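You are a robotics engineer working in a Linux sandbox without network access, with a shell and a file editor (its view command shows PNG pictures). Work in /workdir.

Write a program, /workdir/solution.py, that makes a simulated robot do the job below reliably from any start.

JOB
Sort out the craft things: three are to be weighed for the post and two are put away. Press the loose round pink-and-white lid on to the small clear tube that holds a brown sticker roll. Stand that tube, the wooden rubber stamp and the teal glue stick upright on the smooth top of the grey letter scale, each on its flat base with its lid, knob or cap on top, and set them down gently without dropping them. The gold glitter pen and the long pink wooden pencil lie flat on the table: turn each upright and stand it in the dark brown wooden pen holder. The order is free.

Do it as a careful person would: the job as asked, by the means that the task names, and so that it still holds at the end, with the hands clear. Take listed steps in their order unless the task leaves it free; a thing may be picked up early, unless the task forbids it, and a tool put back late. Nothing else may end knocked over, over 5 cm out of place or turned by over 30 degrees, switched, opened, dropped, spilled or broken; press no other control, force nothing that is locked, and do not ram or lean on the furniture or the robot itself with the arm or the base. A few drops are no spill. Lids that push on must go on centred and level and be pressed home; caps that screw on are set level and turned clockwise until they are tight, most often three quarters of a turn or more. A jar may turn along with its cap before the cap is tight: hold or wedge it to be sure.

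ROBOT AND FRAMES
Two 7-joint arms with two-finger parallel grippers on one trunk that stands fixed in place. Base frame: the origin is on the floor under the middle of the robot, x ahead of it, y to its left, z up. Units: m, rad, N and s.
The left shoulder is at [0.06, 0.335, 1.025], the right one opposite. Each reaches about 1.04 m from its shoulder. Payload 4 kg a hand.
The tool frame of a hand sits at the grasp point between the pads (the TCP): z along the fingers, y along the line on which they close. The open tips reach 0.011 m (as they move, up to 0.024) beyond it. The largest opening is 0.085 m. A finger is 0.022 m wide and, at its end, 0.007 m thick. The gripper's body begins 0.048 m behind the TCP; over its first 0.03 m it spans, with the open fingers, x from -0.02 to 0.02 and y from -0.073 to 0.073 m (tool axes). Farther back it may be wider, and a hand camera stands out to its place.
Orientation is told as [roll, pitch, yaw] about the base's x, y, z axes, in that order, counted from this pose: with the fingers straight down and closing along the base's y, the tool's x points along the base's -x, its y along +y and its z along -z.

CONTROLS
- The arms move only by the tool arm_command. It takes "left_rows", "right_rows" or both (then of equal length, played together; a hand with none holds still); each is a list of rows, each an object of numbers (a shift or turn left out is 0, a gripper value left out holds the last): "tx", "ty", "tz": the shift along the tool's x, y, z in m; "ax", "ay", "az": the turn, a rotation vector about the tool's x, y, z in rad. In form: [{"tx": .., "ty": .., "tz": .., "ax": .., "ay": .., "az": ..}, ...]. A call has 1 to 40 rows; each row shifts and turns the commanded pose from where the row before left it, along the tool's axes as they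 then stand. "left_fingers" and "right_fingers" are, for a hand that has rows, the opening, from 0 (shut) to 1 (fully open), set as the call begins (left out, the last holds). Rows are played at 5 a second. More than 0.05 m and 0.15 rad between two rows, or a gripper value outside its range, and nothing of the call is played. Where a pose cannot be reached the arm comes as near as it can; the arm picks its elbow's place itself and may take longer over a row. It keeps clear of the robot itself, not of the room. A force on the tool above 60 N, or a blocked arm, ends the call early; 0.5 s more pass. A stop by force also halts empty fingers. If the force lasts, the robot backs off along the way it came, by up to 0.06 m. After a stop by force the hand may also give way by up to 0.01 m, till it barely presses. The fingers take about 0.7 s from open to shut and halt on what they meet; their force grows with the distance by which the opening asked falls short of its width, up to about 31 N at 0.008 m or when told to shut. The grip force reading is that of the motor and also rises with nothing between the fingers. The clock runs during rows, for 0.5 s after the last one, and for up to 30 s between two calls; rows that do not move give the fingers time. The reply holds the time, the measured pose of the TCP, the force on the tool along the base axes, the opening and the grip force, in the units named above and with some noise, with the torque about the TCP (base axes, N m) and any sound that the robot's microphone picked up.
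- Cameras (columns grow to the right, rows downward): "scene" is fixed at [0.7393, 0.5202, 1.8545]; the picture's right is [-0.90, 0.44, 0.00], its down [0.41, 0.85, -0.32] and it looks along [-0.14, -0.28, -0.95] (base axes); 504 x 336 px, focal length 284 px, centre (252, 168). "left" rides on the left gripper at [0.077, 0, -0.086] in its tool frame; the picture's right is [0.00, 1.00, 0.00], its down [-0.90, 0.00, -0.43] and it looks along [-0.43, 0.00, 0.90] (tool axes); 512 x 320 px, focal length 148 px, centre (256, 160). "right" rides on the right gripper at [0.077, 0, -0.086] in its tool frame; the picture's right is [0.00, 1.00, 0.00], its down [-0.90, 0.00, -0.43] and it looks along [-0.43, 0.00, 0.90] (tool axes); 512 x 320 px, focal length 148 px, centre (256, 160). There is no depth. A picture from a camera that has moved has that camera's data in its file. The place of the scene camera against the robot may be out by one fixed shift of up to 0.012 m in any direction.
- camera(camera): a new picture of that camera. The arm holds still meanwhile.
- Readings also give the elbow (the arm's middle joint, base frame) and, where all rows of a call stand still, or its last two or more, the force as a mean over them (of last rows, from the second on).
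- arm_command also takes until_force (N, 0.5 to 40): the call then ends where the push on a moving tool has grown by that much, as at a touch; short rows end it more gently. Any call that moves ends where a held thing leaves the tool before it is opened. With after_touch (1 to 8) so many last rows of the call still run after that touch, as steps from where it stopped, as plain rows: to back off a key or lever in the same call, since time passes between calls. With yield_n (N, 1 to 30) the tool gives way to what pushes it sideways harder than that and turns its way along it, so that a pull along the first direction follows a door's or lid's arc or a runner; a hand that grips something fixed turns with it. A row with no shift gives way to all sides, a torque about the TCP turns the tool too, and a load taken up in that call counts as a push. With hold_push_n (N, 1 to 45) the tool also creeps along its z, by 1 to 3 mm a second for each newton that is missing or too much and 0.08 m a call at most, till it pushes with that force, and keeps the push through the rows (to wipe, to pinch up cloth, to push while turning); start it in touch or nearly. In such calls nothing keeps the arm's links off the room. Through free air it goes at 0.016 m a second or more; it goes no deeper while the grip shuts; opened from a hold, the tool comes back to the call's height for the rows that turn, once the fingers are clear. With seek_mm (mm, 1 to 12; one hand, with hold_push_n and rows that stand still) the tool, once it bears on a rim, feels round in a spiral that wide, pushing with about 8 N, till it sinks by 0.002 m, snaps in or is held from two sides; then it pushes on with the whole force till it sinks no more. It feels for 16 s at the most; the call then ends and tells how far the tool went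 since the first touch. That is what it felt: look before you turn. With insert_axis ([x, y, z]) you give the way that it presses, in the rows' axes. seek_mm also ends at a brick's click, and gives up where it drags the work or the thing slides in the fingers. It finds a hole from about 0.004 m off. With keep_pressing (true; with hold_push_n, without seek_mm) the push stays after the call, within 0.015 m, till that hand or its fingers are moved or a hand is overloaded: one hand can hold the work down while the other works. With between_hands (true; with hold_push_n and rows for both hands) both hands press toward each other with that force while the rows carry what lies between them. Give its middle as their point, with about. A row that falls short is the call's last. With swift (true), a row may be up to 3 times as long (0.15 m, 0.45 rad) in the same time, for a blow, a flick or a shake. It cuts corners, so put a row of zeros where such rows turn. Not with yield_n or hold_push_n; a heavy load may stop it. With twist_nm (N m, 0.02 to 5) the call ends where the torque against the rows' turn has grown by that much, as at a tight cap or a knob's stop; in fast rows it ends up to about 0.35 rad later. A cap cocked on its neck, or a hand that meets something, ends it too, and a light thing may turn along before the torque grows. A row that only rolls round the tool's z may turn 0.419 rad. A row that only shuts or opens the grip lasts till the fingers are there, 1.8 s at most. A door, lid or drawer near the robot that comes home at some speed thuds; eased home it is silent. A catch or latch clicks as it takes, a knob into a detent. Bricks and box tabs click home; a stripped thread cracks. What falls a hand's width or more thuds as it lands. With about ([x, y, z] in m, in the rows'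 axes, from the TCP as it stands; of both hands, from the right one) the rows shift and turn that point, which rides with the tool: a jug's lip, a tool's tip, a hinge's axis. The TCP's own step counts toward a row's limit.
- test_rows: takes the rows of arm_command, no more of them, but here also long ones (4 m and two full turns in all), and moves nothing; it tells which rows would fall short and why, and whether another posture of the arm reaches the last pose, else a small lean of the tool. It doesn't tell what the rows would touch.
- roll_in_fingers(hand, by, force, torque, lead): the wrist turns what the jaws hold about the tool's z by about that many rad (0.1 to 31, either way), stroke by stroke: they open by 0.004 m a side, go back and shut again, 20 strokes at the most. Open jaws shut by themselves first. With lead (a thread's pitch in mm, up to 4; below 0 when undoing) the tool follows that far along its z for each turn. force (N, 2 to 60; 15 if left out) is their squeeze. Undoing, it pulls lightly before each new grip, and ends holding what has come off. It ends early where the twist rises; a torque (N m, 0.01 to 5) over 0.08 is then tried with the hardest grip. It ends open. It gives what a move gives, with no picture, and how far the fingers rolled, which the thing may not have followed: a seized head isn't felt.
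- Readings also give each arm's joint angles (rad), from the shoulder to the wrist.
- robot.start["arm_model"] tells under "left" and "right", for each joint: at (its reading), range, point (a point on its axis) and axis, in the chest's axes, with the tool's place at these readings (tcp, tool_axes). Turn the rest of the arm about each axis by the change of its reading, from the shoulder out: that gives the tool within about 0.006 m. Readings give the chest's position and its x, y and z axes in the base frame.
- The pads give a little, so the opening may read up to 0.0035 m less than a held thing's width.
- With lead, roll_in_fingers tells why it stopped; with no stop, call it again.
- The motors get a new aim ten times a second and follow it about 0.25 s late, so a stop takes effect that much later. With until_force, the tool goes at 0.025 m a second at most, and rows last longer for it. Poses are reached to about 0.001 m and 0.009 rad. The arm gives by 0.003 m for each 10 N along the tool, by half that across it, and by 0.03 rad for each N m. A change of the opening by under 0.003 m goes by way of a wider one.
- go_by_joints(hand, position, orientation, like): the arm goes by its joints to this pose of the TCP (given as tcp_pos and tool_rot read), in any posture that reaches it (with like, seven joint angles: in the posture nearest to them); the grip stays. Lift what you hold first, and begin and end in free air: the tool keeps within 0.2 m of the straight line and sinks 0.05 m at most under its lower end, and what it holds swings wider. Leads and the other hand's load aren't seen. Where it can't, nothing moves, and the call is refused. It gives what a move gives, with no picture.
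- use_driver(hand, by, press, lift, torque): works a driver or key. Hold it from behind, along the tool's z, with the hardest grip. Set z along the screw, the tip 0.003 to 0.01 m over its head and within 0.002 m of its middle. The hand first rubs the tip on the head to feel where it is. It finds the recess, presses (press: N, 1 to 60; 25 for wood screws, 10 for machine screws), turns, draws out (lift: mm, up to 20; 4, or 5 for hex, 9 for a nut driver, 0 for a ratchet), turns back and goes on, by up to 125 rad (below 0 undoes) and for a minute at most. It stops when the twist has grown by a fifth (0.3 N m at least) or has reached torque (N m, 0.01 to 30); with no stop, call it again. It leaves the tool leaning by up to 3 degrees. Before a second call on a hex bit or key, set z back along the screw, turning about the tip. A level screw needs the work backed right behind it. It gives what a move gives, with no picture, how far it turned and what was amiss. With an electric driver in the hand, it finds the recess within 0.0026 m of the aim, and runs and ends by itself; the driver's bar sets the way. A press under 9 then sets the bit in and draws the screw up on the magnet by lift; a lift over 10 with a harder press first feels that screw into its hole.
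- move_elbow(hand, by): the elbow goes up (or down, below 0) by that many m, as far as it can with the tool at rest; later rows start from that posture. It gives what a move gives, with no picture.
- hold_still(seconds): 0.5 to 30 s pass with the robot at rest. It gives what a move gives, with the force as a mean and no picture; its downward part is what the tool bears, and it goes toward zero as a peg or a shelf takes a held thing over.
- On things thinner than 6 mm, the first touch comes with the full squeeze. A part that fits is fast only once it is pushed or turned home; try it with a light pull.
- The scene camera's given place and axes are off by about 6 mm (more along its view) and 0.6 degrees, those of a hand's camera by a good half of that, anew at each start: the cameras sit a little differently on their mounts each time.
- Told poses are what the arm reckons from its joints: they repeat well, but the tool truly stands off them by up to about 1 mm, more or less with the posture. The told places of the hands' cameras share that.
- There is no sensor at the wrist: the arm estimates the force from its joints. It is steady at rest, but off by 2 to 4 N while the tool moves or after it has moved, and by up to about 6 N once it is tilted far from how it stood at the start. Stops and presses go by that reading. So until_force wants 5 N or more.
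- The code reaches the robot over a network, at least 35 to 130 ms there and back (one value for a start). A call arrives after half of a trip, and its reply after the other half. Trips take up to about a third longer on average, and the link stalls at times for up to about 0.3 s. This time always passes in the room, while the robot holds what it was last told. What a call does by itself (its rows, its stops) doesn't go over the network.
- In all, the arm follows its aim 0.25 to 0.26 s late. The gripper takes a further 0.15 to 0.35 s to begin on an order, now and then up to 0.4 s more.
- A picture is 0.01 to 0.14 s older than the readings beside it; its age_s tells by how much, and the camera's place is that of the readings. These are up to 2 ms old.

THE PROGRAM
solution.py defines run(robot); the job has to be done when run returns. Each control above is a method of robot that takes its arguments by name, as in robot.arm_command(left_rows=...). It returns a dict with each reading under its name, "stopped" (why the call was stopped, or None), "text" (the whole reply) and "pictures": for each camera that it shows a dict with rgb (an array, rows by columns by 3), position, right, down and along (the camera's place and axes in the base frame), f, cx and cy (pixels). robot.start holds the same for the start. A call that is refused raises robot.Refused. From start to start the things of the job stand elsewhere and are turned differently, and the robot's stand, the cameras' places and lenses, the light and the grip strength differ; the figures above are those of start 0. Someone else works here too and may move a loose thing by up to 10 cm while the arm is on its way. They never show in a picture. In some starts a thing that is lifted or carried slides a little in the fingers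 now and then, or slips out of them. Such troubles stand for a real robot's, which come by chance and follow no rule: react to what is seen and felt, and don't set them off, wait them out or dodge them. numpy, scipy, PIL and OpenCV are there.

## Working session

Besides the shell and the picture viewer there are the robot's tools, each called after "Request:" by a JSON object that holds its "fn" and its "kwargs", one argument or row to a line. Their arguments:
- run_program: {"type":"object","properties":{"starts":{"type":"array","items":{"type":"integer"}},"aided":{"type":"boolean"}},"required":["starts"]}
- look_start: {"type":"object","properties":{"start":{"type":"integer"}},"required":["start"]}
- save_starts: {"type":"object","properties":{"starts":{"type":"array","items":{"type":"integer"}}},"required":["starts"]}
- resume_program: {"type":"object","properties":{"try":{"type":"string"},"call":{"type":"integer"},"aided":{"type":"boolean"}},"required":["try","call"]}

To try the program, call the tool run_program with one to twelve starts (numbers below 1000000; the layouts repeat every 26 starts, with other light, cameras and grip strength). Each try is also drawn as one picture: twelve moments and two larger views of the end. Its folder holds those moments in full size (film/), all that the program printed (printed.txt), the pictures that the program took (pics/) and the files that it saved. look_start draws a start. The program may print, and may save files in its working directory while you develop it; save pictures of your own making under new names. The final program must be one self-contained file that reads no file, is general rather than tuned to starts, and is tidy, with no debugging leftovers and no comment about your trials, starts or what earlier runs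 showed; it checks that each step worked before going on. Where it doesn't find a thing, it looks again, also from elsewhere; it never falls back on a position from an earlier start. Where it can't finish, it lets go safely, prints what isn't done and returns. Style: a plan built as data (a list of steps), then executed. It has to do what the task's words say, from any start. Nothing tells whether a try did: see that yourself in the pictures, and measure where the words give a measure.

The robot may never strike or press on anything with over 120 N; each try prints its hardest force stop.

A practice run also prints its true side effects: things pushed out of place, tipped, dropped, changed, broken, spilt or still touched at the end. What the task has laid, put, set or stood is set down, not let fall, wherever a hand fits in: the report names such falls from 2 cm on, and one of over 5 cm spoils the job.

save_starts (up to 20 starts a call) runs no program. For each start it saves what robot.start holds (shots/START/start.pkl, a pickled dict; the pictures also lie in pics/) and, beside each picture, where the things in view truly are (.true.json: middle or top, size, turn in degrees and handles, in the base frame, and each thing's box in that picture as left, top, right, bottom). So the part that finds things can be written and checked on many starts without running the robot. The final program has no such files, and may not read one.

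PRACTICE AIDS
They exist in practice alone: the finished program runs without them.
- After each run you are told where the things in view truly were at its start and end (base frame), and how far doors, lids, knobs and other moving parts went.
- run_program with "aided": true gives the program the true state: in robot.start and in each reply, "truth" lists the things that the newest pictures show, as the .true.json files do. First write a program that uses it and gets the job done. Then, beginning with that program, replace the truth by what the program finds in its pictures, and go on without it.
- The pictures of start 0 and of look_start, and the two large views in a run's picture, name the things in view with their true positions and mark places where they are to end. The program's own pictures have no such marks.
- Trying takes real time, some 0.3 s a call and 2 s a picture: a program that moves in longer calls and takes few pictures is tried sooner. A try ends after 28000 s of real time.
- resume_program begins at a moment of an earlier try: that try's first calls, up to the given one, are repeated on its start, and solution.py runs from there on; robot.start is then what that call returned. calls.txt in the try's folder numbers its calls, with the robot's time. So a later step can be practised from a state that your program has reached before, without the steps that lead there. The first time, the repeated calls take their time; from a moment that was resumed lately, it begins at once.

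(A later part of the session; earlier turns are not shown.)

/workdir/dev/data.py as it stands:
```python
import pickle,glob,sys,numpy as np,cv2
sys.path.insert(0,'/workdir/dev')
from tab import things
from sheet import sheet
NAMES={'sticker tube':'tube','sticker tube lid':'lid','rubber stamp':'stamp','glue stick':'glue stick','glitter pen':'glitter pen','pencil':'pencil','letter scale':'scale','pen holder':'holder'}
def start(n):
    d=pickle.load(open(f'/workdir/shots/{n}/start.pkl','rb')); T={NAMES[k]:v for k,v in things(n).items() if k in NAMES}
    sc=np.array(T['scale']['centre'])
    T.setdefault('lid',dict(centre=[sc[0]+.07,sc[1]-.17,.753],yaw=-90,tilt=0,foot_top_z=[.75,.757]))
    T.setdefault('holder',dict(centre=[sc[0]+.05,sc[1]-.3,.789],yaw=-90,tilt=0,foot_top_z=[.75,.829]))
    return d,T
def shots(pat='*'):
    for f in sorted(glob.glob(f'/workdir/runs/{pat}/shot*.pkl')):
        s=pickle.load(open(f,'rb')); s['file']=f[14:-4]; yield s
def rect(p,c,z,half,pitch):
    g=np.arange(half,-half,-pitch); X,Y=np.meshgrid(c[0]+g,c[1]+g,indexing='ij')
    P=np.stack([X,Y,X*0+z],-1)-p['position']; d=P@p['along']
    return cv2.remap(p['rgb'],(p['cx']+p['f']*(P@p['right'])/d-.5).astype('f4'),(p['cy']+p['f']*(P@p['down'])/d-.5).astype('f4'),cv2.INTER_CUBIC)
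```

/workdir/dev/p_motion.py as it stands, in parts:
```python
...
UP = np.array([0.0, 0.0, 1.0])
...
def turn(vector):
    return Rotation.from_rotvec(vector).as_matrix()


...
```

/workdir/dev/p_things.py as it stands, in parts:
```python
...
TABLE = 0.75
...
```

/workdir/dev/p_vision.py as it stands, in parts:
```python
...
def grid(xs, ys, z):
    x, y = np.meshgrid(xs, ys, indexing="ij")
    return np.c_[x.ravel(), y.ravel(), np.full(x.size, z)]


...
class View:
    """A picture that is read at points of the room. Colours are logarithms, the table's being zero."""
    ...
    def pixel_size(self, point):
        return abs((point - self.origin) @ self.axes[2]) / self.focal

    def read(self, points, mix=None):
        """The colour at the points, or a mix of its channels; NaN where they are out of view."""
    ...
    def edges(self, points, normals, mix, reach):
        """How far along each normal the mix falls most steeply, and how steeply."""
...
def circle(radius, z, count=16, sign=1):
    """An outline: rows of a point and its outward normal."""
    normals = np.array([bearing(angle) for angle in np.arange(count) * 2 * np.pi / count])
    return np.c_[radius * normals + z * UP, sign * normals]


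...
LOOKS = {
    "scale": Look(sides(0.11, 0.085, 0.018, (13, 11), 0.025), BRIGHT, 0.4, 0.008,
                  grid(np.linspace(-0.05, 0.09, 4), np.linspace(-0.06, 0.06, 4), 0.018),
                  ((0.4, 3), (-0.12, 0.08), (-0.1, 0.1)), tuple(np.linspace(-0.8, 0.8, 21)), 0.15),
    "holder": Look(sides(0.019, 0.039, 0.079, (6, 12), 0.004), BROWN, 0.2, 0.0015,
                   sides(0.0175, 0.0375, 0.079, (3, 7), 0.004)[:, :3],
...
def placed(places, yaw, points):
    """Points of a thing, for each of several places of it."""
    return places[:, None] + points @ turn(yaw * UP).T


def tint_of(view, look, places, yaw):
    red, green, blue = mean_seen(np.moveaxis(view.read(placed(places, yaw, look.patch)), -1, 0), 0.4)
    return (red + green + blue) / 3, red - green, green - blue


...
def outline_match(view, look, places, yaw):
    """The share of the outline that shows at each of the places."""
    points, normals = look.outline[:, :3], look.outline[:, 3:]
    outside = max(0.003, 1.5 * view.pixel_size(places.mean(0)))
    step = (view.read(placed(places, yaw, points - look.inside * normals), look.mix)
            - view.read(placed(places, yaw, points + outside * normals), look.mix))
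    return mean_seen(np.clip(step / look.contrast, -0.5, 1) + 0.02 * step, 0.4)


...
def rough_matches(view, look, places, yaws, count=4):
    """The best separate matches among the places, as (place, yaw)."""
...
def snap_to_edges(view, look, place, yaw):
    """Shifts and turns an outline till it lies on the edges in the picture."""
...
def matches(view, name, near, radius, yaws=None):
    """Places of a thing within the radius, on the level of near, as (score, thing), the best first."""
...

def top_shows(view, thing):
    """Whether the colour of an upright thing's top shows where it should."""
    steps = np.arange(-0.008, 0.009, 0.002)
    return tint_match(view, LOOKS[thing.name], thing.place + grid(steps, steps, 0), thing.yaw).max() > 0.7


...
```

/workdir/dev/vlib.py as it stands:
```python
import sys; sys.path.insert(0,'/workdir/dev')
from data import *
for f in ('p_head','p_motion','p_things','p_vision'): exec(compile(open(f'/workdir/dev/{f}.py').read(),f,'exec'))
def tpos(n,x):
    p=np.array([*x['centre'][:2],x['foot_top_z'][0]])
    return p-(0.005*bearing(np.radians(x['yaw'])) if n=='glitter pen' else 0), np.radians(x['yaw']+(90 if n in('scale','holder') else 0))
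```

View /workdir/dev/v.png

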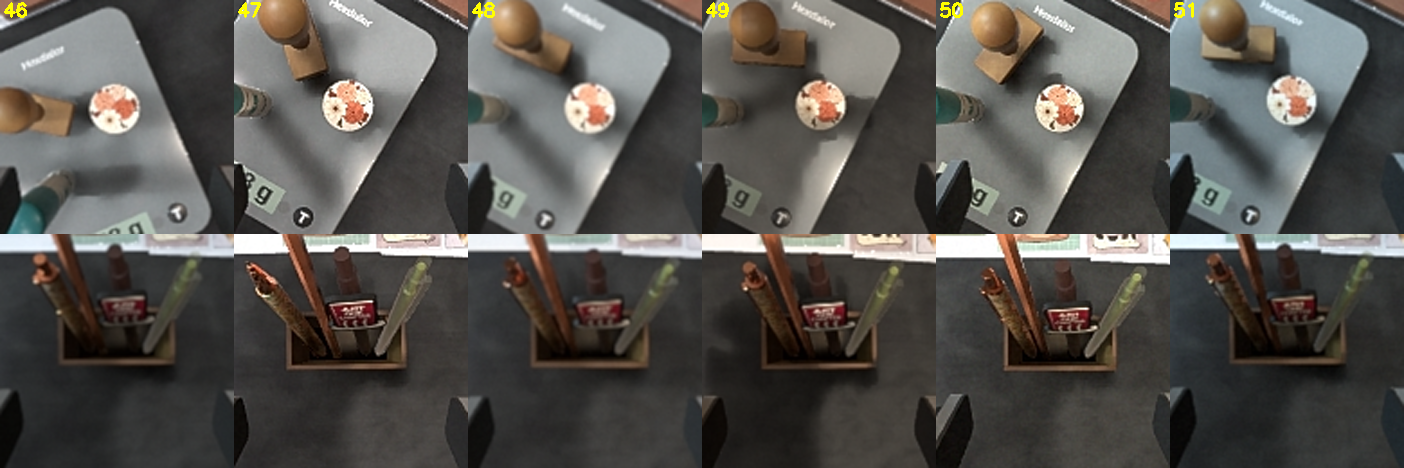

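Request:
{"fn": "run_program", "kwargs": {
  "starts": [52,53,54,55,56,57,58,59,60,61],
  "aided": false
}}

```text
start 52: the program ran to its end; ended at 362 s after 170 calls; force stops 0; side effects: none; picture: runs/037_start52/film.png
truly, at the start (base frame, m): sticker tube middle [0.65, -0.12, 0.776], turned -90.0 degrees; rubber stamp middle [0.581, 0.364, 0.789], turned -36.0 degrees; letter scale pan top [0.698, 0.05, 0.768], turned -90.0 degrees; glue stick middle [0.762, 0.319, 0.798], turned 81.0 degrees; glitter pen middle [0.598, -0.395, 0.756], turned -165.0 degrees; pen holder top [0.73, -0.25, 0.753], turned -90.0 degrees; pencil middle [0.73, 0.587, 0.754], turned -83.0 degrees; letter scale tare button middle [0.594, -0.005, 0.769], slid to -0.0 (shut 0.0, open 0.002); sticker roll middle [0.65, -0.12, 0.776], turned -90.0 degrees; letter scale middle [0.68, 0.05, 0.759], turned -90.0 degrees; book charm pen middle [0.738, -0.26, 0.828], turned -160.0 degrees; gel pen middle [0.74, -0.283, 0.824], turned 170.0 degrees; pen holder middle [0.73, -0.25, 0.789], turned -90.0 degrees; sticker tube lid middle [0.75, -0.12, 0.753], turned -90.0 degrees
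truly, at the end (base frame, m): sticker tube middle [0.7, 0.009, 0.794], turned -82.0 degrees; rubber stamp middle [0.727, 0.07, 0.807], turned -61.0 degrees; letter scale pan top [0.698, 0.05, 0.768], turned -90.0 degrees; glue stick middle [0.662, 0.077, 0.816], turned 59.0 degrees; glitter pen middle [0.736, -0.224, 0.821], turned -168.0 degrees; pen holder top [0.729, -0.25, 0.753], turned -89.0 degrees; pencil middle [0.746, -0.236, 0.846], turned 12.0 degrees
truly, parts that move: letter scale tare button slides from 0 (shut) to 2 (open) mm: -0 at the start, -0 to -0 on the way, -0 at the end; pen button slides from 0 (shut) to 4 (open) mm: -0 at the start, -0 to -0 on the way, -0 at the end; stapler arm turns from 0 (shut) to 9 (open) degrees: -0 at the start, -0 to -0 on the way, -0 at the end; top pedestal drawer slides from 0 (shut) to 455 (open) mm: 0 at the start, 0 to 0 on the way, 0 at the end
The job is done.

start 53: the program ran to its end; ended at 356 s after 170 calls; force stops 0; side effects: none; picture: runs/037_start53/film.png
truly, at the start (base frame, m): sticker tube middle [0.7, -0.17, 0.776], turned -90.0 degrees; rubber stamp middle [0.676, 0.149, 0.789], turned -133.0 degrees; letter scale pan top [0.748, 0.0, 0.768], turned -90.0 degrees; glue stick middle [0.772, 0.278, 0.798], turned 64.0 degrees; glitter pen middle [0.756, -0.464, 0.756], turned -134.0 degrees; pen holder top [0.78, -0.3, 0.753], turned -90.0 degrees; pencil middle [0.581, 0.458, 0.754], turned -88.0 degrees; sticker roll middle [0.7, -0.17, 0.776], turned -90.0 degrees; book charm pen middle [0.788, -0.31, 0.828], turned -160.0 degrees; gel pen middle [0.79, -0.333, 0.824], turned 170.0 degrees; pen holder middle [0.78, -0.3, 0.789], turned -90.0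 degrees; sticker tube lid middle [0.8, -0.17, 0.753], turned -90.0 degrees; letter scale middle [0.73, 0.0, 0.759], turned -90.0 degrees
truly, at the end (base frame, m): sticker tube middle [0.75, -0.042, 0.794], turned -81.0 degrees; rubber stamp middle [0.777, 0.021, 0.807], turned -139.0 degrees; letter scale pan top [0.748, 0.0, 0.768], turned -90.0 degrees; glue stick middle [0.709, 0.028, 0.816], turned 44.0 degrees; glitter pen middle [0.787, -0.275, 0.821], turned -168.0 degrees; pen holder top [0.78, -0.3, 0.753], turned -90.0 degrees; pencil middle [0.798, -0.286, 0.846], turned -168.0 degrees
truly, parts that move: letter scale tare button slides from 0 (shut) to 2 (open) mm: -0 at the start, -0 to -0 on the way, -0 at the end; stapler arm turns from 0 (shut) to 9 (open) degrees: -0 at the start, -0 to -0 on the way, -0 at the end; pen button slides from 0 (shut) to 4 (open) mm: -0 at the start, -0 to -0 on the way, -0 at the end
The job is done.

start 54: the program ran to its end; ended at 874 s after 511 calls; force stops 0; side effects: none; picture: runs/037_start54/film.png
truly, at the start (base frame, m): sticker tube middle [0.65, -0.07, 0.776], turned -90.0 degrees; rubber stamp middle [0.785, 0.323, 0.789], turned 118.0 degrees; letter scale pan top [0.698, 0.1, 0.768], turned -90.0 degrees; glue stick middle [0.736, 0.428, 0.798], turned 82.0 degrees; glitter pen middle [0.602, -0.209, 0.756], turned -136.0 degrees; pen holder top [0.73, -0.2, 0.753], turned -90.0 degrees; pencil middle [0.629, 0.479, 0.754], turned -1.0 degrees; letter scale middle [0.68, 0.1, 0.759], turned -90.0 degrees; letter scale tare button middle [0.594, 0.045, 0.769], slid to -0.0 (shut 0.0, open 0.002); sticker roll middle [0.65, -0.07, 0.776], turned -90.0 degrees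; book charm pen middle [0.738, -0.209, 0.828], turned -160.0 degrees; gel pen middle [0.74, -0.233, 0.824], turned 170.0 degrees; pen holder middle [0.73, -0.2, 0.789], turned -90.0 degrees; sticker tube lid middle [0.75, -0.07, 0.753], turned -90.0 degrees
truly, at the end (base frame, m): sticker tube middle [0.702, 0.06, 0.794], turned -83.0 degrees; rubber stamp middle [0.72, 0.129, 0.807], turned 101.0 degrees; letter scale pan top [0.698, 0.1, 0.768], turned -90.0 degrees; glue stick middle [0.655, 0.137, 0.816], turned 56.0 degrees; glitter pen middle [0.736, -0.169, 0.82], turned -164.0 degrees; pen holder top [0.729, -0.2, 0.753], turned -89.0 degrees; pencil middle [0.746, -0.182, 0.847], turned -165.0 degrees
truly, parts that move: letter scale tare button slides from 0 (shut) to 2 (open) mm: -0 at the start, -0 to -0 on the way, -0 at the end; pen button slides from 0 (shut) to 4 (open) mm: -0 at the start, -0 to -0 on the way, -0 at the end; stapler arm turns from 0 (shut) to 9 (open) degrees: -0 at the start, -0 to -0 on the way, -0 at the end
calibrate the left camera: the scale is out of sight
calibrate the left camera: the scale is out of sight
calibrate the left camera: the scale is out of sight
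calibrate the left camera: the scale is out of sight
stand the pencil in the holder: the pencil is no longer under the hand
The job is done.

start 55: the program ran to its end; ended at 380 s after 196 calls; force stops 0; side effects: none; picture: runs/037_start55/film.png
truly, at the start (base frame, m): sticker tube middle [0.6, -0.12, 0.776], turned -90.0 degrees; rubber stamp middle [0.715, 0.336, 0.789], turned -61.0 degrees; letter scale pan top [0.648, 0.05, 0.768], turned -90.0 degrees; glue stick middle [0.494, 0.29, 0.798], turned -28.0 degrees; glitter pen middle [0.49, -0.185, 0.756], turned 77.0 degrees; pen holder top [0.68, -0.25, 0.753], turned -90.0 degrees; pencil middle [0.558, 0.502, 0.754], turned -180.0 degrees; sticker roll middle [0.6, -0.12, 0.776], turned -90.0 degrees; letter scale tare button middle [0.544, -0.005, 0.769], slid to -0.0 (shut 0.0, open 0.002); book charm pen middle [0.688, -0.26, 0.828], turned -160.0 degrees; gel pen middle [0.69, -0.283, 0.824], turned 170.0 degrees; letter scale middle [0.63, 0.05, 0.759], turned -90.0 degrees; pen holder middle [0.68, -0.25, 0.789], turned -90.0 degrees; sticker tube lid middle [0.7, -0.12, 0.753], turned -90.0 degrees
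truly, at the end (base frame, m): sticker tube middle [0.649, 0.009, 0.794], turned -82.0 degrees; rubber stamp middle [0.676, 0.073, 0.807], turned -85.0 degrees; letter scale pan top [0.648, 0.05, 0.768], turned -90.0 degrees; glue stick middle [0.609, 0.082, 0.816], turned -48.0 degrees; glitter pen middle [0.686, -0.221, 0.821], turned -169.0 degrees; pen holder top [0.679, -0.25, 0.753], turned -89.0 degrees; pencil middle [0.697, -0.234, 0.846], turned -167.0 degrees; gel pen middle [0.69, -0.283, 0.824], turned 170.0 degrees
truly, parts that move: letter scale tare button slides from 0 (shut) to 2 (open) mm: -0 at the start, -0 to -0 on the way, -0 at the end; stapler arm turns from 0 (shut) to 9 (open) degrees: -0 at the start, -0 to -0 on the way, -0 at the end; print key slides from 0 (shut) to 2 (open) mm: -0 at the start, -0 to -0 on the way, -0 at the end; printer power key slides from 0 (shut) to 2 (open) mm: -0 at the start, -0 to -0 on the way, -0 at the end; badge press plunger slides from 0 (shut) to 46 (open) mm: -0 at the start, -0 to -0 on the way, -0 at the end; label printer lid turns from 0 (shut) to 105 (open) degrees: -0 at the start, -0 to -0 on the way, -0 at the end; pen button slides from 0 (shut) to 4 (open) mm: -0 at the start, -0 to -0 on the way, -0 at the end
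The job is done.

start 56: the program ran to its end; ended at 378 s after 174 calls; force stops 0; side effects: none; picture: runs/037_start56/film.png
truly, at the start (base frame, m): sticker tube middle [0.65, -0.17, 0.776], turned -90.0 degrees; rubber stamp middle [0.732, 0.269, 0.789], turned -3.0 degrees; letter scale pan top [0.698, 0.0, 0.768], turned -90.0 degrees; glue stick middle [0.692, 0.213, 0.798], turned -28.0 degrees; glitter pen middle [0.663, -0.459, 0.756], turned -52.0 degrees; pen holder top [0.73, -0.3, 0.753], turned -90.0 degrees; pencil middle [0.771, 0.41, 0.754], turned 104.0 degrees; sticker roll middle [0.65, -0.17, 0.776], turned -90.0 degrees; letter scale tare button middle [0.594, -0.055, 0.769], slid to -0.0 (shut 0.0, open 0.002); letter scale middle [0.68, 0.0, 0.759], turned -90.0 degrees; book charm pen middle [0.738, -0.31, 0.828], turned -160.0 degrees; gel pen middle [0.74, -0.333, 0.824], turned 170.0 degrees; pen holder middle [0.73, -0.3, 0.789], turned -90.0 degrees; sticker tube lid middle [0.75, -0.17, 0.753], turned -90.0 degrees
truly, at the end (base frame, m): sticker tube middle [0.698, -0.042, 0.794], turned -81.0 degrees; rubber stamp middle [0.728, 0.024, 0.807], turned -57.0 degrees; letter scale pan top [0.698, 0.0, 0.768], turned -90.0 degrees; glue stick middle [0.662, 0.03, 0.816], turned -45.0 degrees; glitter pen middle [0.738, -0.273, 0.821], turned -168.0 degrees; pen holder top [0.73, -0.3, 0.753], turned -90.0 degrees; pencil middle [0.748, -0.284, 0.846], turned 10.0 degrees
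truly, parts that move: letter scale tare button slides from 0 (shut) to 2 (open) mm: -0 at the start, -0 to -0 on the way, -0 at the end; stapler arm turns from 0 (shut) to 9 (open) degrees: -0 at the start, -0 to -0 on the way, -0 at the end; pen button slides from 0 (shut) to 4 (open) mm: -0 at the start, -0 to -0 on the way, -0 at the end
stand the glitter pen in the holder: the glitter pen is no longer under the hand
The job is done.

start 57: the program ran to its end; ended at 322 s after 163 calls; force stops 0; side effects: none; picture: runs/037_start57/film.png
truly, at the start (base frame, m): sticker tube middle [0.6, -0.17, 0.776], turned -90.0 degrees; rubber stamp middle [0.525, 0.264, 0.789], turned 44.0 degrees; letter scale pan top [0.648, 0.0, 0.768], turned -90.0 degrees; glue stick middle [0.611, 0.232, 0.798], turned -67.0 degrees; glitter pen middle [0.521, -0.424, 0.756], turned -124.0 degrees; pen holder top [0.68, -0.3, 0.753], turned -90.0 degrees; pencil middle [0.623, 0.455, 0.754], turned 173.0 degrees; sticker roll middle [0.6, -0.17, 0.776], turned -90.0 degrees; book charm pen middle [0.688, -0.31, 0.828], turned -160.0 degrees; letter scale tare button middle [0.544, -0.055, 0.769], slid to -0.0 (shut 0.0, open 0.002); gel pen middle [0.69, -0.333, 0.824], turned 170.0 degrees; pen holder middle [0.68, -0.3, 0.789], turned -90.0 degrees; sticker tube lid middle [0.7, -0.17, 0.753], turned -90.0 degrees; letter scale middle [0.63, 0.0, 0.759], turned -90.0 degrees; wrapped craft mat middle [0.831, -0.189, 0.751], turned -91.0 degrees; bear sticky note pack middle [0.826, -0.28, 0.752], turned -90.0 degrees
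truly, at the end (base frame, m): sticker tube middle [0.649, -0.042, 0.794], turned -81.0 degrees; rubber stamp middle [0.676, 0.02, 0.807], turned 26.0 degrees; letter scale pan top [0.648, 0.0, 0.768], turned -90.0 degrees; glue stick middle [0.61, 0.028, 0.816], turned -86.0 degrees; glitter pen middle [0.688, -0.274, 0.821], turned -166.0 degrees; pen holder top [0.68, -0.3, 0.753], turned -90.0 degrees; pencil middle [0.698, -0.29, 0.846], turned -168.0 degrees; gel pen middle [0.69, -0.333, 0.823], turned 170.0 degrees; book charm pen middle [0.688, -0.309, 0.828], turned -159.0 degrees
truly, parts that move: letter scale tare button slides from 0 (shut) to 2 (open) mm: -0 at the start, -0 to -0 on the way, -0 at the end; stapler arm turns from 0 (shut) to 9 (open) degrees: -0 at the start, -0 to -0 on the way, -0 at the end; pen button slides from 0 (shut) to 4 (open) mm: -0 at the start, -0 to -0 on the way, -0 at the end
The job is done.

start 58: the program ran to its end; ended at 401 s after 185 calls; force stops 0; side effects: none; picture: runs/037_start58/film.png
truly, at the start (base frame, m): sticker tube middle [0.6, -0.07, 0.776], turned -90.0 degrees; rubber stamp middle [0.513, 0.284, 0.789], turned 60.0 degrees; letter scale pan top [0.648, 0.1, 0.768], turned -90.0 degrees; glue stick middle [0.661, 0.397, 0.798], turned -6.0 degrees; glitter pen middle [0.581, -0.366, 0.756], turned -76.0 degrees; pen holder top [0.68, -0.2, 0.753], turned -90.0 degrees; pencil middle [0.682, 0.61, 0.754], turned -104.0 degrees; book charm pen middle [0.688, -0.21, 0.828], turned -160.0 degrees; gel pen middle [0.69, -0.233, 0.824], turned 170.0 degrees; sticker roll middle [0.6, -0.07, 0.776], turned -90.0 degrees; pen holder middle [0.68, -0.2, 0.789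], turned -90.0 degrees; letter scale tare button middle [0.544, 0.045, 0.769], slid to -0.0 (shut 0.0, open 0.002); letter scale middle [0.63, 0.1, 0.759], turned -90.0 degrees; sticker tube lid middle [0.7, -0.07, 0.753], turned -90.0 degrees; bear sticky note pack middle [0.826, -0.18, 0.752], turned -90.0 degrees; wrapped craft mat middle [0.831, -0.089, 0.751], turned -91.0 degrees
truly, at the end (base frame, m): sticker tube middle [0.648, 0.058, 0.794], turned -83.0 degrees; rubber stamp middle [0.676, 0.122, 0.807], turned 47.0 degrees; letter scale pan top [0.648, 0.1, 0.768], turned -90.0 degrees; glue stick middle [0.611, 0.129, 0.816], turned -32.0 degrees; glitter pen middle [0.686, -0.173, 0.821], turned -168.0 degrees; pen holder top [0.679, -0.2, 0.753], turned -89.0 degrees; pencil middle [0.697, -0.185, 0.846], turned -168.0 degrees
truly, parts that move: letter scale tare button slides from 0 (shut) to 2 (open) mm: -0 at the start, -0 to -0 on the way, -0 at the end; pen button slides from 0 (shut) to 4 (open) mm: -0 at the start, -0 to -0 on the way, -0 at the end; stapler arm turns from 0 (shut) to 9 (open) degrees: -0 at the start, -0 to -0 on the way, -0 at the end
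The job is done.

start 59: the program ran to its end; ended at 332 s after 164 calls; force stops 0; side effects: none; picture: runs/037_start59/film.png
truly, at the start (base frame, m): sticker tube middle [0.65, -0.12, 0.776], turned -90.0 degrees; rubber stamp middle [0.652, 0.229, 0.789], turned 170.0 degrees; letter scale pan top [0.698, 0.05, 0.768], turned -90.0 degrees; glue stick middle [0.571, 0.231, 0.798], turned -142.0 degrees; glitter pen middle [0.568, -0.237, 0.756], turned -137.0 degrees; pen holder top [0.73, -0.25, 0.753], turned -90.0 degrees; pencil middle [0.654, 0.439, 0.754], turned 34.0 degrees; sticker roll middle [0.65, -0.12, 0.776], turned -90.0 degrees; letter scale tare button middle [0.594, -0.005, 0.769], slid to -0.0 (shut 0.0, open 0.002); book charm pen middle [0.738, -0.26, 0.828], turned -160.0 degrees; gel pen middle [0.74, -0.283, 0.824], turned 170.0 degrees; letter scale middle [0.68, 0.05, 0.759], turned -90.0 degrees; pen holder middle [0.73, -0.25, 0.789], turned -90.0 degrees
truly, at the end (base frame, m): sticker tube middle [0.697, 0.008, 0.794], turned -82.0 degrees; rubber stamp middle [0.726, 0.072, 0.807], turned 158.0 degrees; letter scale pan top [0.698, 0.05, 0.768], turned -90.0 degrees; glue stick middle [0.662, 0.081, 0.816], turned -154.0 degrees; glitter pen middle [0.738, -0.223, 0.821], turned -168.0 degrees; pen holder top [0.73, -0.25, 0.753], turned -90.0 degrees; pencil middle [0.748, -0.233, 0.846], turned 10.0 degrees
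truly, parts that move: letter scale tare button slides from 0 (shut) to 2 (open) mm: -0 at the start, -0 to -0 on the way, -0 at the end; pen button slides from 0 (shut) to 4 (open) mm: -0 at the start, -0 to -0 on the way, -0 at the end
The job is done.

start 60: the program ran to its end; ended at 347 s after 167 calls; force stops 0; side effects: none; picture: runs/037_start60/film.png
truly, at the start (base frame, m): sticker tube middle [0.65, -0.17, 0.776], turned -90.0 degrees; rubber stamp middle [0.553, 0.148, 0.789], turned -13.0 degrees; letter scale pan top [0.698, 0.0, 0.768], turned -90.0 degrees; glue stick middle [0.625, 0.241, 0.798], turned -95.0 degrees; glitter pen middle [0.599, -0.334, 0.756], turned -142.0 degrees; pen holder top [0.73, -0.3, 0.753], turned -90.0 degrees; pencil middle [0.718, 0.519, 0.754], turned -123.0 degrees; sticker roll middle [0.65, -0.17, 0.776], turned -90.0 degrees; book charm pen middle [0.738, -0.31, 0.828], turned -160.0 degrees; letter scale tare button middle [0.594, -0.055, 0.769], slid to -0.0 (shut 0.0, open 0.002); gel pen middle [0.74, -0.333, 0.824], turned 170.0 degrees; pen holder middle [0.73, -0.3, 0.789], turned -90.0 degrees; sticker tube lid middle [0.75, -0.17, 0.753], turned -90.0 degrees; letter scale middle [0.68, 0.0, 0.759], turned -90.0 degrees
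truly, at the end (base frame, m): sticker tube middle [0.698, -0.041, 0.794], turned -80.0 degrees; rubber stamp middle [0.727, 0.022, 0.807], turned -18.0 degrees; letter scale pan top [0.698, 0.0, 0.768], turned -90.0 degrees; glue stick middle [0.659, 0.029, 0.816], turned -112.0 degrees; glitter pen middle [0.737, -0.274, 0.821], turned -168.0 degrees; pen holder top [0.73, -0.3, 0.753], turned -90.0 degrees; pencil middle [0.747, -0.283, 0.847], turned 13.0 degrees
truly, parts that move: letter scale tare button slides from 0 (shut) to 2 (open) mm: -0 at the start, -0 to -0 on the way, -0 at the end; pen button slides from 0 (shut) to 4 (open) mm: -0 at the start, -0 to -0 on the way, -0 at the end; stapler arm turns from 0 (shut) to 9 (open) degrees: -0 at the start, -0 to -0 on the way, -0 at the end; top pedestal drawer slides from 0 (shut) to 455 (open) mm: 0 at the start, 0 to 0 on the way, 0 at the end
The job is done.

start 61: the program ran to its end; ended at 382 s after 189 calls; force stops 0; side effects: none; picture: runs/037_start61/film.png
truly, at the start (base frame, m): sticker tube middle [0.6, -0.12, 0.776], turned -90.0 degrees; rubber stamp middle [0.639, 0.386, 0.789], turned 176.0 degrees; letter scale pan top [0.648, 0.05, 0.768], turned -90.0 degrees; glue stick middle [0.709, 0.179, 0.798], turned 165.0 degrees; glitter pen middle [0.555, -0.213, 0.756], turned -48.0 degrees; pen holder top [0.68, -0.25, 0.753], turned -90.0 degrees; pencil middle [0.58, 0.526, 0.754], turned 125.0 degrees; letter scale middle [0.63, 0.05, 0.759], turned -90.0 degrees; letter scale tare button middle [0.544, -0.005, 0.769], slid to -0.0 (shut 0.0, open 0.002); sticker roll middle [0.6, -0.12, 0.776], turned -90.0 degrees; book charm pen middle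 [0.688, -0.259, 0.828], turned -160.0 degrees; gel pen middle [0.69, -0.283, 0.824], turned 170.0 degrees; pen holder middle [0.68, -0.25, 0.789], turned -90.0 degrees; sticker tube lid middle [0.7, -0.12, 0.753], turned -90.0 degrees
truly, at the end (base frame, m): sticker tube middle [0.648, 0.01, 0.794], turned -81.0 degrees; rubber stamp middle [0.675, 0.072, 0.807], turned 148.0 degrees; letter scale pan top [0.648, 0.05, 0.768], turned -90.0 degrees; glue stick middle [0.61, 0.079, 0.816], turned 154.0 degrees; glitter pen middle [0.683, -0.222, 0.821], turned -167.0 degrees; pen holder top [0.677, -0.25, 0.753], turned -87.0 degrees; pencil middle [0.694, -0.235, 0.846], turned -166.0 degrees; gel pen middle [0.689, -0.283, 0.824], turned 172.0 degrees
truly, parts that move: letter scale tare button slides from 0 (shut) to 2 (open) mm: -0 at the start, -0 to -0 on the way, -0 at the end; pen button slides from 0 (shut) to 4 (open) mm: -0 at the start, -0 to -0 on the way, -0 at the end; stapler arm turns from 0 (shut) to 9 (open) degrees: -0 at the start, -0 to -0 on the way, -0 at the end
The job is done.
```

```bash
cd /workdir/dev; export OMP_NUM_THREADS=1 OPENBLAS_NUM_THREADS=1; ls ../runs/037_start54/pics | head -12 | tr '\n' ' '; cat ../runs/037_start54/pics/$(ls ../runs/037_start54/pics | grep left.json | sed -n 2p) | head -c 600; cat > pics.py <<'E'
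from vlib import *
import json
def pics(run):
    for f in sorted(glob.glob(f'/workdir/runs/{run}/pics/*.png')):
        j=json.load(open(f[:-3]+'json')); j['rgb']=cv2.imread(f)[...,::-1].copy(); yield f.split('/')[-1][:-4],j
E
python - <<'E'
from pics import *
P=[(n,p) for n,p in pics('037_start54') if 'left' in n][1:]
sheet_=[cv2.putText(cv2.resize(p['rgb'],None,fx=0.7,fy=0.7),n,(3,14),0,0.5,(255,255,0),1) for n,p in P[:8]]
cv2.imwrite('v.png',np.vstack([np.hstack(sheet_[:4]),np.hstack(sheet_[4:])])[...,::-1])
E
```

```text
000_left.json 000_left.png 000_right.json 000_right.png 000_scene.json 000_scene.png 005_scene.json 005_scene.png 009_left.json 009_left.png 011_left.json 011_left.png {"position": [0.6811, 0.1133, 1.011], "right": [0.0031, -1.0, 0.0014], "down": [-1.0, -0.0031, -0.0044], "along": [0.0045, -0.0014, -1.0], "f": 148.1, "cx": 256.0, "cy": 160.0, "age_s": 0.046}
```

View /workdir/dev/v.png

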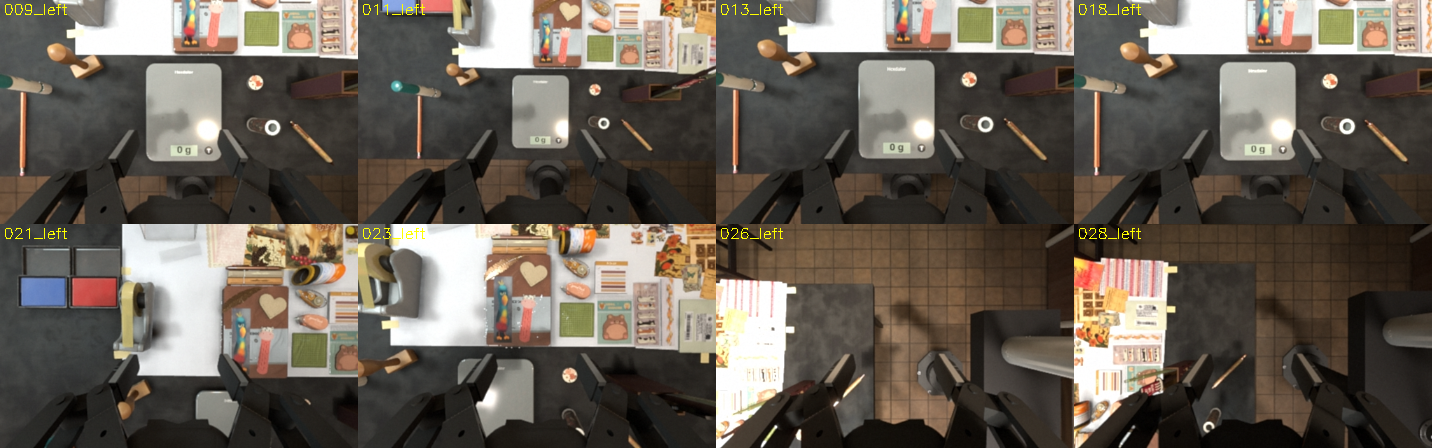

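```bash
cd /workdir/dev; export OMP_NUM_THREADS=1 OPENBLAS_NUM_THREADS=1; cat > t42.py <<'E'
from pics import *
import re
look=LOOKS['scale']
SC={46:(.68,.1),47:(.63,.05),48:(.68,.05),49:(.73,.05),50:(.68,.05),51:(.63,0),52:(.68,.05),53:(.73,0),54:(.68,.1),55:(.63,.05),56:(.68,0),57:(.63,0),58:(.63,.1),59:(.68,.05),60:(.68,0),61:(.63,.05)}
for d in sorted(glob.glob('/workdir/runs/03[67]_*')):
    n=int(d.split('start')[1]); c=np.array([*SC[n],TABLE]); out={}
    for name,p in pics(d.split('/')[-1]):
        if 'scene' in name or np.linalg.norm(np.array(p['position'][:2])-c[:2])>0.03 or p['along'][2]>-0.98: continue
        cam=name[4:]
        if len(out.setdefault(cam,[]))>=3: continue
        v=View(p,gap=0.085); m=matches(v,'scale',c,0.025)
        t=[round(float(x[0]),2) for x in tint_of(v,look,c[None],0)]
        out[cam].append((round(m[0][0],2) if m else 0,t))
    print(n,[(k,[x[0] for x in v],v[0][1]) for k,v in out.items()])
E
python t42.py
```

```text
46 [('left', [1.02, 1.02, 1.02], [0.94, -0.02, 0.01]), ('right', [1.02, 1.02, 1.02], [0.94, -0.03, -0.01])]
47 [('left', [1.02, 1.02, 1.02], [0.93, -0.01, 0.0]), ('right', [1.02, 1.02, 1.02], [0.89, -0.03, -0.01])]
48 [('left', [1.02, 1.02, 1.02], [0.99, -0.03, -0.01]), ('right', [1.02, 1.02, 1.02], [0.98, -0.03, -0.01])]
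49 [('left', [1.02, 1.02, 1.02], [0.95, -0.03, -0.01]), ('right', [1.02, 1.02, 1.02], [0.99, -0.03, -0.01])]
50 [('left', [1.02, 1.02, 1.02], [0.93, -0.03, -0.01]), ('right', [1.02, 1.02, 1.02], [0.98, -0.03, -0.01])]
51 [('left', [1.02, 1.02, 1.02], [0.86, 0.01, 0.02]), ('right', [1.02, 1.02, 1.02], [0.89, 0.01, 0.02])]
52 [('left', [1.02, 1.02, 1.02], [0.95, -0.03, -0.01]), ('right', [1.02, 1.02, 1.02], [0.94, -0.03, -0.02])]
53 [('left', [1.01, 1.02, 1.02], [0.94, -0.03, -0.01]), ('right', [1.02, 1.02, 1.02], [0.99, -0.03, -0.02])]
54 [('left', [0.52, 0.99, 0.44], [0.95, -0.02, 0.0]), ('right', [1.02, 1.02, 1.02], [0.95, -0.04, -0.02])]
55 [('left', [1.02, 1.02, 1.02], [0.96, -0.03, -0.0]), ('right', [1.02, 1.02, 1.02], [0.93, -0.02, -0.0])]
56 [('left', [1.02, 1.02, 1.02], [0.93, -0.04, -0.01]), ('right', [1.02, 1.03, 1.03], [0.96, -0.03, -0.01])]
57 [('left', [1.02, 1.02, 1.02], [0.92, -0.01, 0.01]), ('right', [1.02, 1.03, 1.02], [0.93, -0.01, 0.01])]
58 [('left', [1.02, 1.02, 1.02], [0.93, -0.01, 0.01]), ('right', [1.02, 1.02, 1.02], [0.87, -0.02, -0.0])]
59 [('left', [1.02, 1.02, 1.02], [0.94, -0.04, -0.02]), ('right', [1.02, 1.02, 1.02], [0.99, -0.04, -0.02])]
60 [('left', [1.02, 1.02, 1.02], [0.96, -0.02, 0.01]), ('right', [1.03, 1.03, 1.03], [0.99, -0.02, 0.0])]
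61 [('left', [1.02, 1.02, 1.02], [0.98, -0.02, 0.01]), ('right', [1.02, 1.02, 1.02], [0.94, -0.02, 0.01])]
```

```bash
cd /workdir/dev; export OMP_NUM_THREADS=1 OPENBLAS_NUM_THREADS=1; python - <<'E'
from pics import *
look=LOOKS['scale']; c=np.array([.68,.1,TABLE]); ims=[]
for name,p in pics('037_start54'):
    if name[:3] in('009','011','013','018'):
        v=View(p,gap=0.085); print(name,p['position'],p['f'])
        steps=np.arange(-0.025,0.026,0.004); places=c+grid(steps,steps,0)
        for pl,yaw in rough_matches(v,look,places,look.yaws):
            q,y=snap_to_edges(v,look,pl,yaw); print(' rough',pl.round(3),round(yaw,2),outline_match(v,look,pl[None],yaw).round(2),'snap',q.round(4),round(y,3),outline_match(v,look,q[None],y).round(2))
        im=cv2.resize(p['rgb'][70:250,180:340],None,fx=2.2,fy=2.2,interpolation=cv2.INTER_CUBIC)
        px=cv2.perspectiveTransform(placed(q[None],y,look.outline[:,:3]).astype('f4'),v.projection)[0]
        for u in px: cv2.circle(im,(int((u[0]+.5-180)*2.2),int((u[1]+.5-70)*2.2)),1,(255,0,0),-1)
        ims.append(im)
cv2.imwrite('v.png',np.hstack(ims)[...,::-1])
E
```

```text
009_left [0.6811, 0.1133, 1.011] 148.1
 rough [0.671 0.103 0.75 ] 0.0 [0.66] snap [0.6811 0.102  0.75  ] 0.006 [0.52]
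011_left [0.6816, 0.1118, 1.0905] 148.1
 rough [0.683 0.103 0.75 ] 0.0 [0.96] snap [0.6823 0.1023 0.75  ] 0.004 [0.99]
013_left [0.6759, 0.1049, 1.0095] 148.1
 rough [0.675 0.107 0.75 ] 0.0 [0.59] snap [0.6813 0.1024 0.75  ] 0.004 [0.44]
018_left [0.68, 0.1124, 1.01] 148.1
 rough [0.675 0.103 0.75 ] 0.0 [0.65] snap [0.6812 0.1019 0.75  ] 0.005 [0.46]
```

View /workdir/dev/v.png

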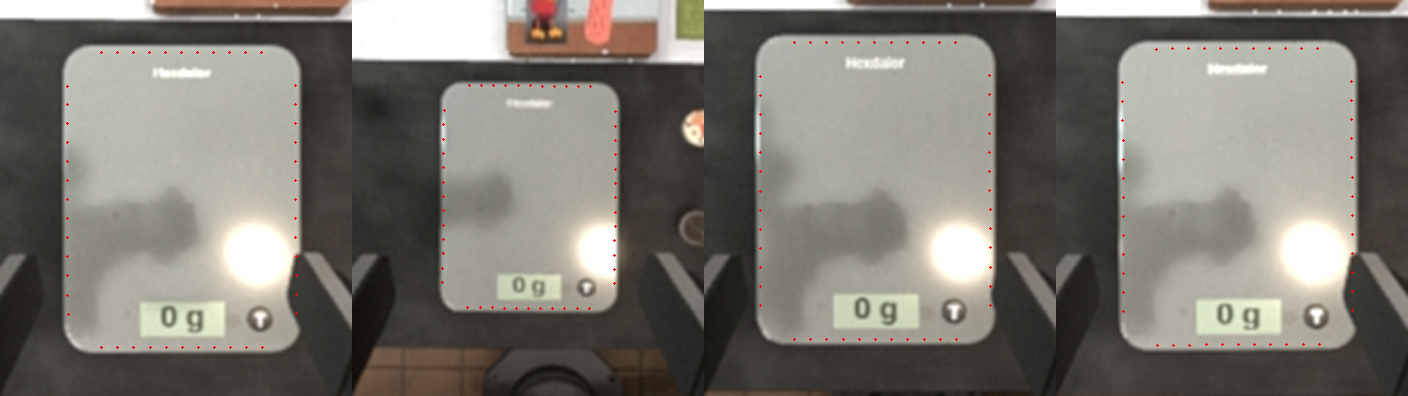

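```bash
cd /workdir/dev; export OMP_NUM_THREADS=1 OPENBLAS_NUM_THREADS=1; cp p_vision.py p_vision.v3; python - <<'E'
def rep(f,a,b):
    s=open(f).read(); assert s.count(a)==1,(a,s.count(a)); open(f,'w').write(s.replace(a,b))
rep('p_vision.py','''    outside = max(0.003, 1.5 * view.pixel_size(places.mean(0)))
''','''    outside = max(0.003, 1.5 * view.pixel_size(places.mean(0)), look.inside * (look.room > 0.1))
''')
rep('p_vision.py','''def top_shows(view, thing):''','''def nearer_by(view, thing):
    """How much nearer the camera is than it is told to be, by the size at which a thing under it shows."""
    look = LOOKS[thing.name]
    points, normals = (look.outline[:, k:k + 3] @ turn(thing.yaw * UP).T for k in (0, 3))
    offsets, strength = view.edges(thing.place + points, normals, look.mix, 0.012)
    share = np.median((offsets / (np.sum(points * normals, axis=1) + offsets))[strength >= np.median(strength) / 2])
    return share * view.focal * view.pixel_size(thing.place + points.mean(0))


def top_shows(view, thing):''')
E
cat > t43.py <<'E'
from pics import *
from t42c import SC
for d in sorted(glob.glob('/workdir/runs/03[67]_*')):
    n=int(d.split('start')[1]); c=np.array([*SC[n],TABLE]); out={}
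    for name,p in pics(d.split('/')[-1]):
        if 'scene' in name or np.linalg.norm(np.array(p['position'][:2])-c[:2])>0.03 or p['along'][2]>-0.98: continue
        cam=name[4:]
        if len(out.setdefault(cam,[]))>=4: continue
        v=View(p,gap=0.085); m=matches(v,'scale',c,0.025)
        out[cam].append((round(m[0][0],2),round(float(nearer_by(v,m[0][1]))*1000,1)))
    print(n,[(k,min(x[0] for x in v),[x[1] for x in v]) for k,v in out.items()])
E
grep ^SC t42.py > t42c.py; python t43.py
```

```text
46 [('left', 1.02, [0.6, 0.4, 1.0, 1.3]), ('right', 1.02, [1.3, 0.8, 1.1, 1.5])]
47 [('left', 1.02, [-3.3, -4.0, -3.9, -3.4]), ('right', 1.02, [5.1, 4.5, 4.5, 4.6])]
48 [('left', 1.02, [0.6, 0.6, 0.8, 0.8]), ('right', 1.02, [1.6, 1.7, 1.9, 2.0])]
49 [('left', 1.02, [-3.8, -4.1, -3.9, -3.4]), ('right', 1.02, [-1.5, -1.3, -1.8, -1.4])]
50 [('left', 1.02, [4.4, 4.6, 4.6, 4.1]), ('right', 1.02, [-5.4, -5.5, -5.3, -5.2])]
51 [('left', 1.02, [-9.0, -9.2, -9.5, -9.9]), ('right', 1.02, [-0.1, -0.1, 0.4, -0.6])]
52 [('left', 1.02, [4.5, 4.1, 4.7, 4.4]), ('right', 1.02, [-1.8, -2.0, -2.0, -2.2])]
53 [('left', 1.02, [4.2, 4.1, 4.2, 4.3]), ('right', 1.02, [-0.5, -0.8, -0.8, -1.1])]
54 [('left', 1.02, [9.3, 9.6, 9.4, 9.5]), ('right', 1.02, [1.3, 1.1, 1.5, 1.9])]
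55 [('left', 1.02, [-3.2, -3.5, -3.4, -3.8]), ('right', 1.02, [-2.9, -2.9, -2.9, -3.1])]
56 [('left', 1.02, [-4.9, -4.6, -4.7, -5.1]), ('right', 1.02, [1.2, 0.8, 1.3, 1.3])]
57 [('left', 1.02, [1.8, 1.8, 1.6, 1.2]), ('right', 1.02, [-4.7, -4.4, -4.4, -4.7])]
58 [('left', 1.02, [0.9, 0.5, 0.6, 0.7]), ('right', 1.02, [-3.5, -3.9, -3.5, -3.2])]
59 [('left', 1.02, [-8.7, -8.4, -8.3, -8.1]), ('right', 1.02, [-1.0, -1.4, -1.1, -0.7])]
60 [('left', 1.02, [-7.4, -7.2, -7.2, -7.1]), ('right', 1.02, [1.0, 0.6, 0.0, 0.4])]
61 [('left', 1.02, [-0.8, 1.0, -0.5, -1.2]), ('right', 1.02, [-1.5, -1.3, -1.6, -1.9])]
```

```bash
cd /workdir; ls; ls dev | head -100; wc -l solution.py; cmp solution.py dev/solution_v036.py && echo same; diff dev/p_vision.py dev/p_vision.v3; cat dev/build.sh
```

```text
dev
pics
runs
shots
solution.py
start0
big_left.png
big_right.png
big_scene.png
build.sh
data.py
ed.py
ends.py
mock.py
old_job.py
p_exp.py
p_eyes_truth.py
p_head.py
p_job.py
p_job.v1
p_job.v2
p_job.v3
p_log.py
p_motion.py
p_things.py
p_vision.py
p_vision.v1
p_vision.v2
p_vision.v3
pens.pkl
pics.py
prof.pkl
rep.sh
rods.pkl
rows.pkl
scenes0.png
scenes1.png
scenes2.png
sheet.py
solution_v036.py
t1.py
t10.py
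t11.py
t12.py
t13.py
t14.py
t15.py
t16.py
t17.py
t18.py
t19.py
t2.py
t20.py
t21.py
t22.py
t23.py
t24.py
t25.py
t26.py
t27.py
t28.py
t29.py
t3.py
t30.py
t31.py
t32.py
t33.py
t34.py
t35.py
t36.py
t37.py
t38.py
t39.py
t4.py
t40.py
t41.py
t42.py
t42c.py
t43.py
t5.py
t6.py
t7.py
t8.py
t9.py
tab.py
v.png
v2.png
vlib.py
1030 solution.py
same
168c168
<     outside = max(0.003, 1.5 * view.pixel_size(places.mean(0)), look.inside * (look.room > 0.1))
---
>     outside = max(0.003, 1.5 * view.pixel_size(places.mean(0)))
288,296d287
< 
< 
< def nearer_by(view, thing):
<     """How much nearer the camera is than it is told to be, by the size at which a thing under it shows."""
<     look = LOOKS[thing.name]
<     points, normals = (look.outline[:, k:k + 3] @ turn(thing.yaw * UP).T for k in (0, 3))
<     offsets, strength = view.edges(thing.place + points, normals, look.mix, 0.012)
<     share = np.median((offsets / (np.sum(points * normals, axis=1) + offsets))[strength >= np.median(strength) / 2])
<     return share * view.focal * view.pixel_size(thing.place + points.mean(0))
#!/bin/bash
# build.sh [dev]
cd /workdir/dev
python - "$@" <<'P'
import sys
parts=['p_head','p_motion','p_things','p_vision','p_job']
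s=''
for p in parts:
    t=open(p+'.py').read().strip('\n')
    s+=t+('\n\n' if p=='p_head' else '\n\n\n')
s=s.rstrip('\n')+'\n'
for extra in sys.argv[1:]: s+=open(f'p_{extra}.py').read()
open('/workdir/solution.py','w').write(s)
P
cd /workdir; python -B -c "import solution"; wc -l solution.py
```

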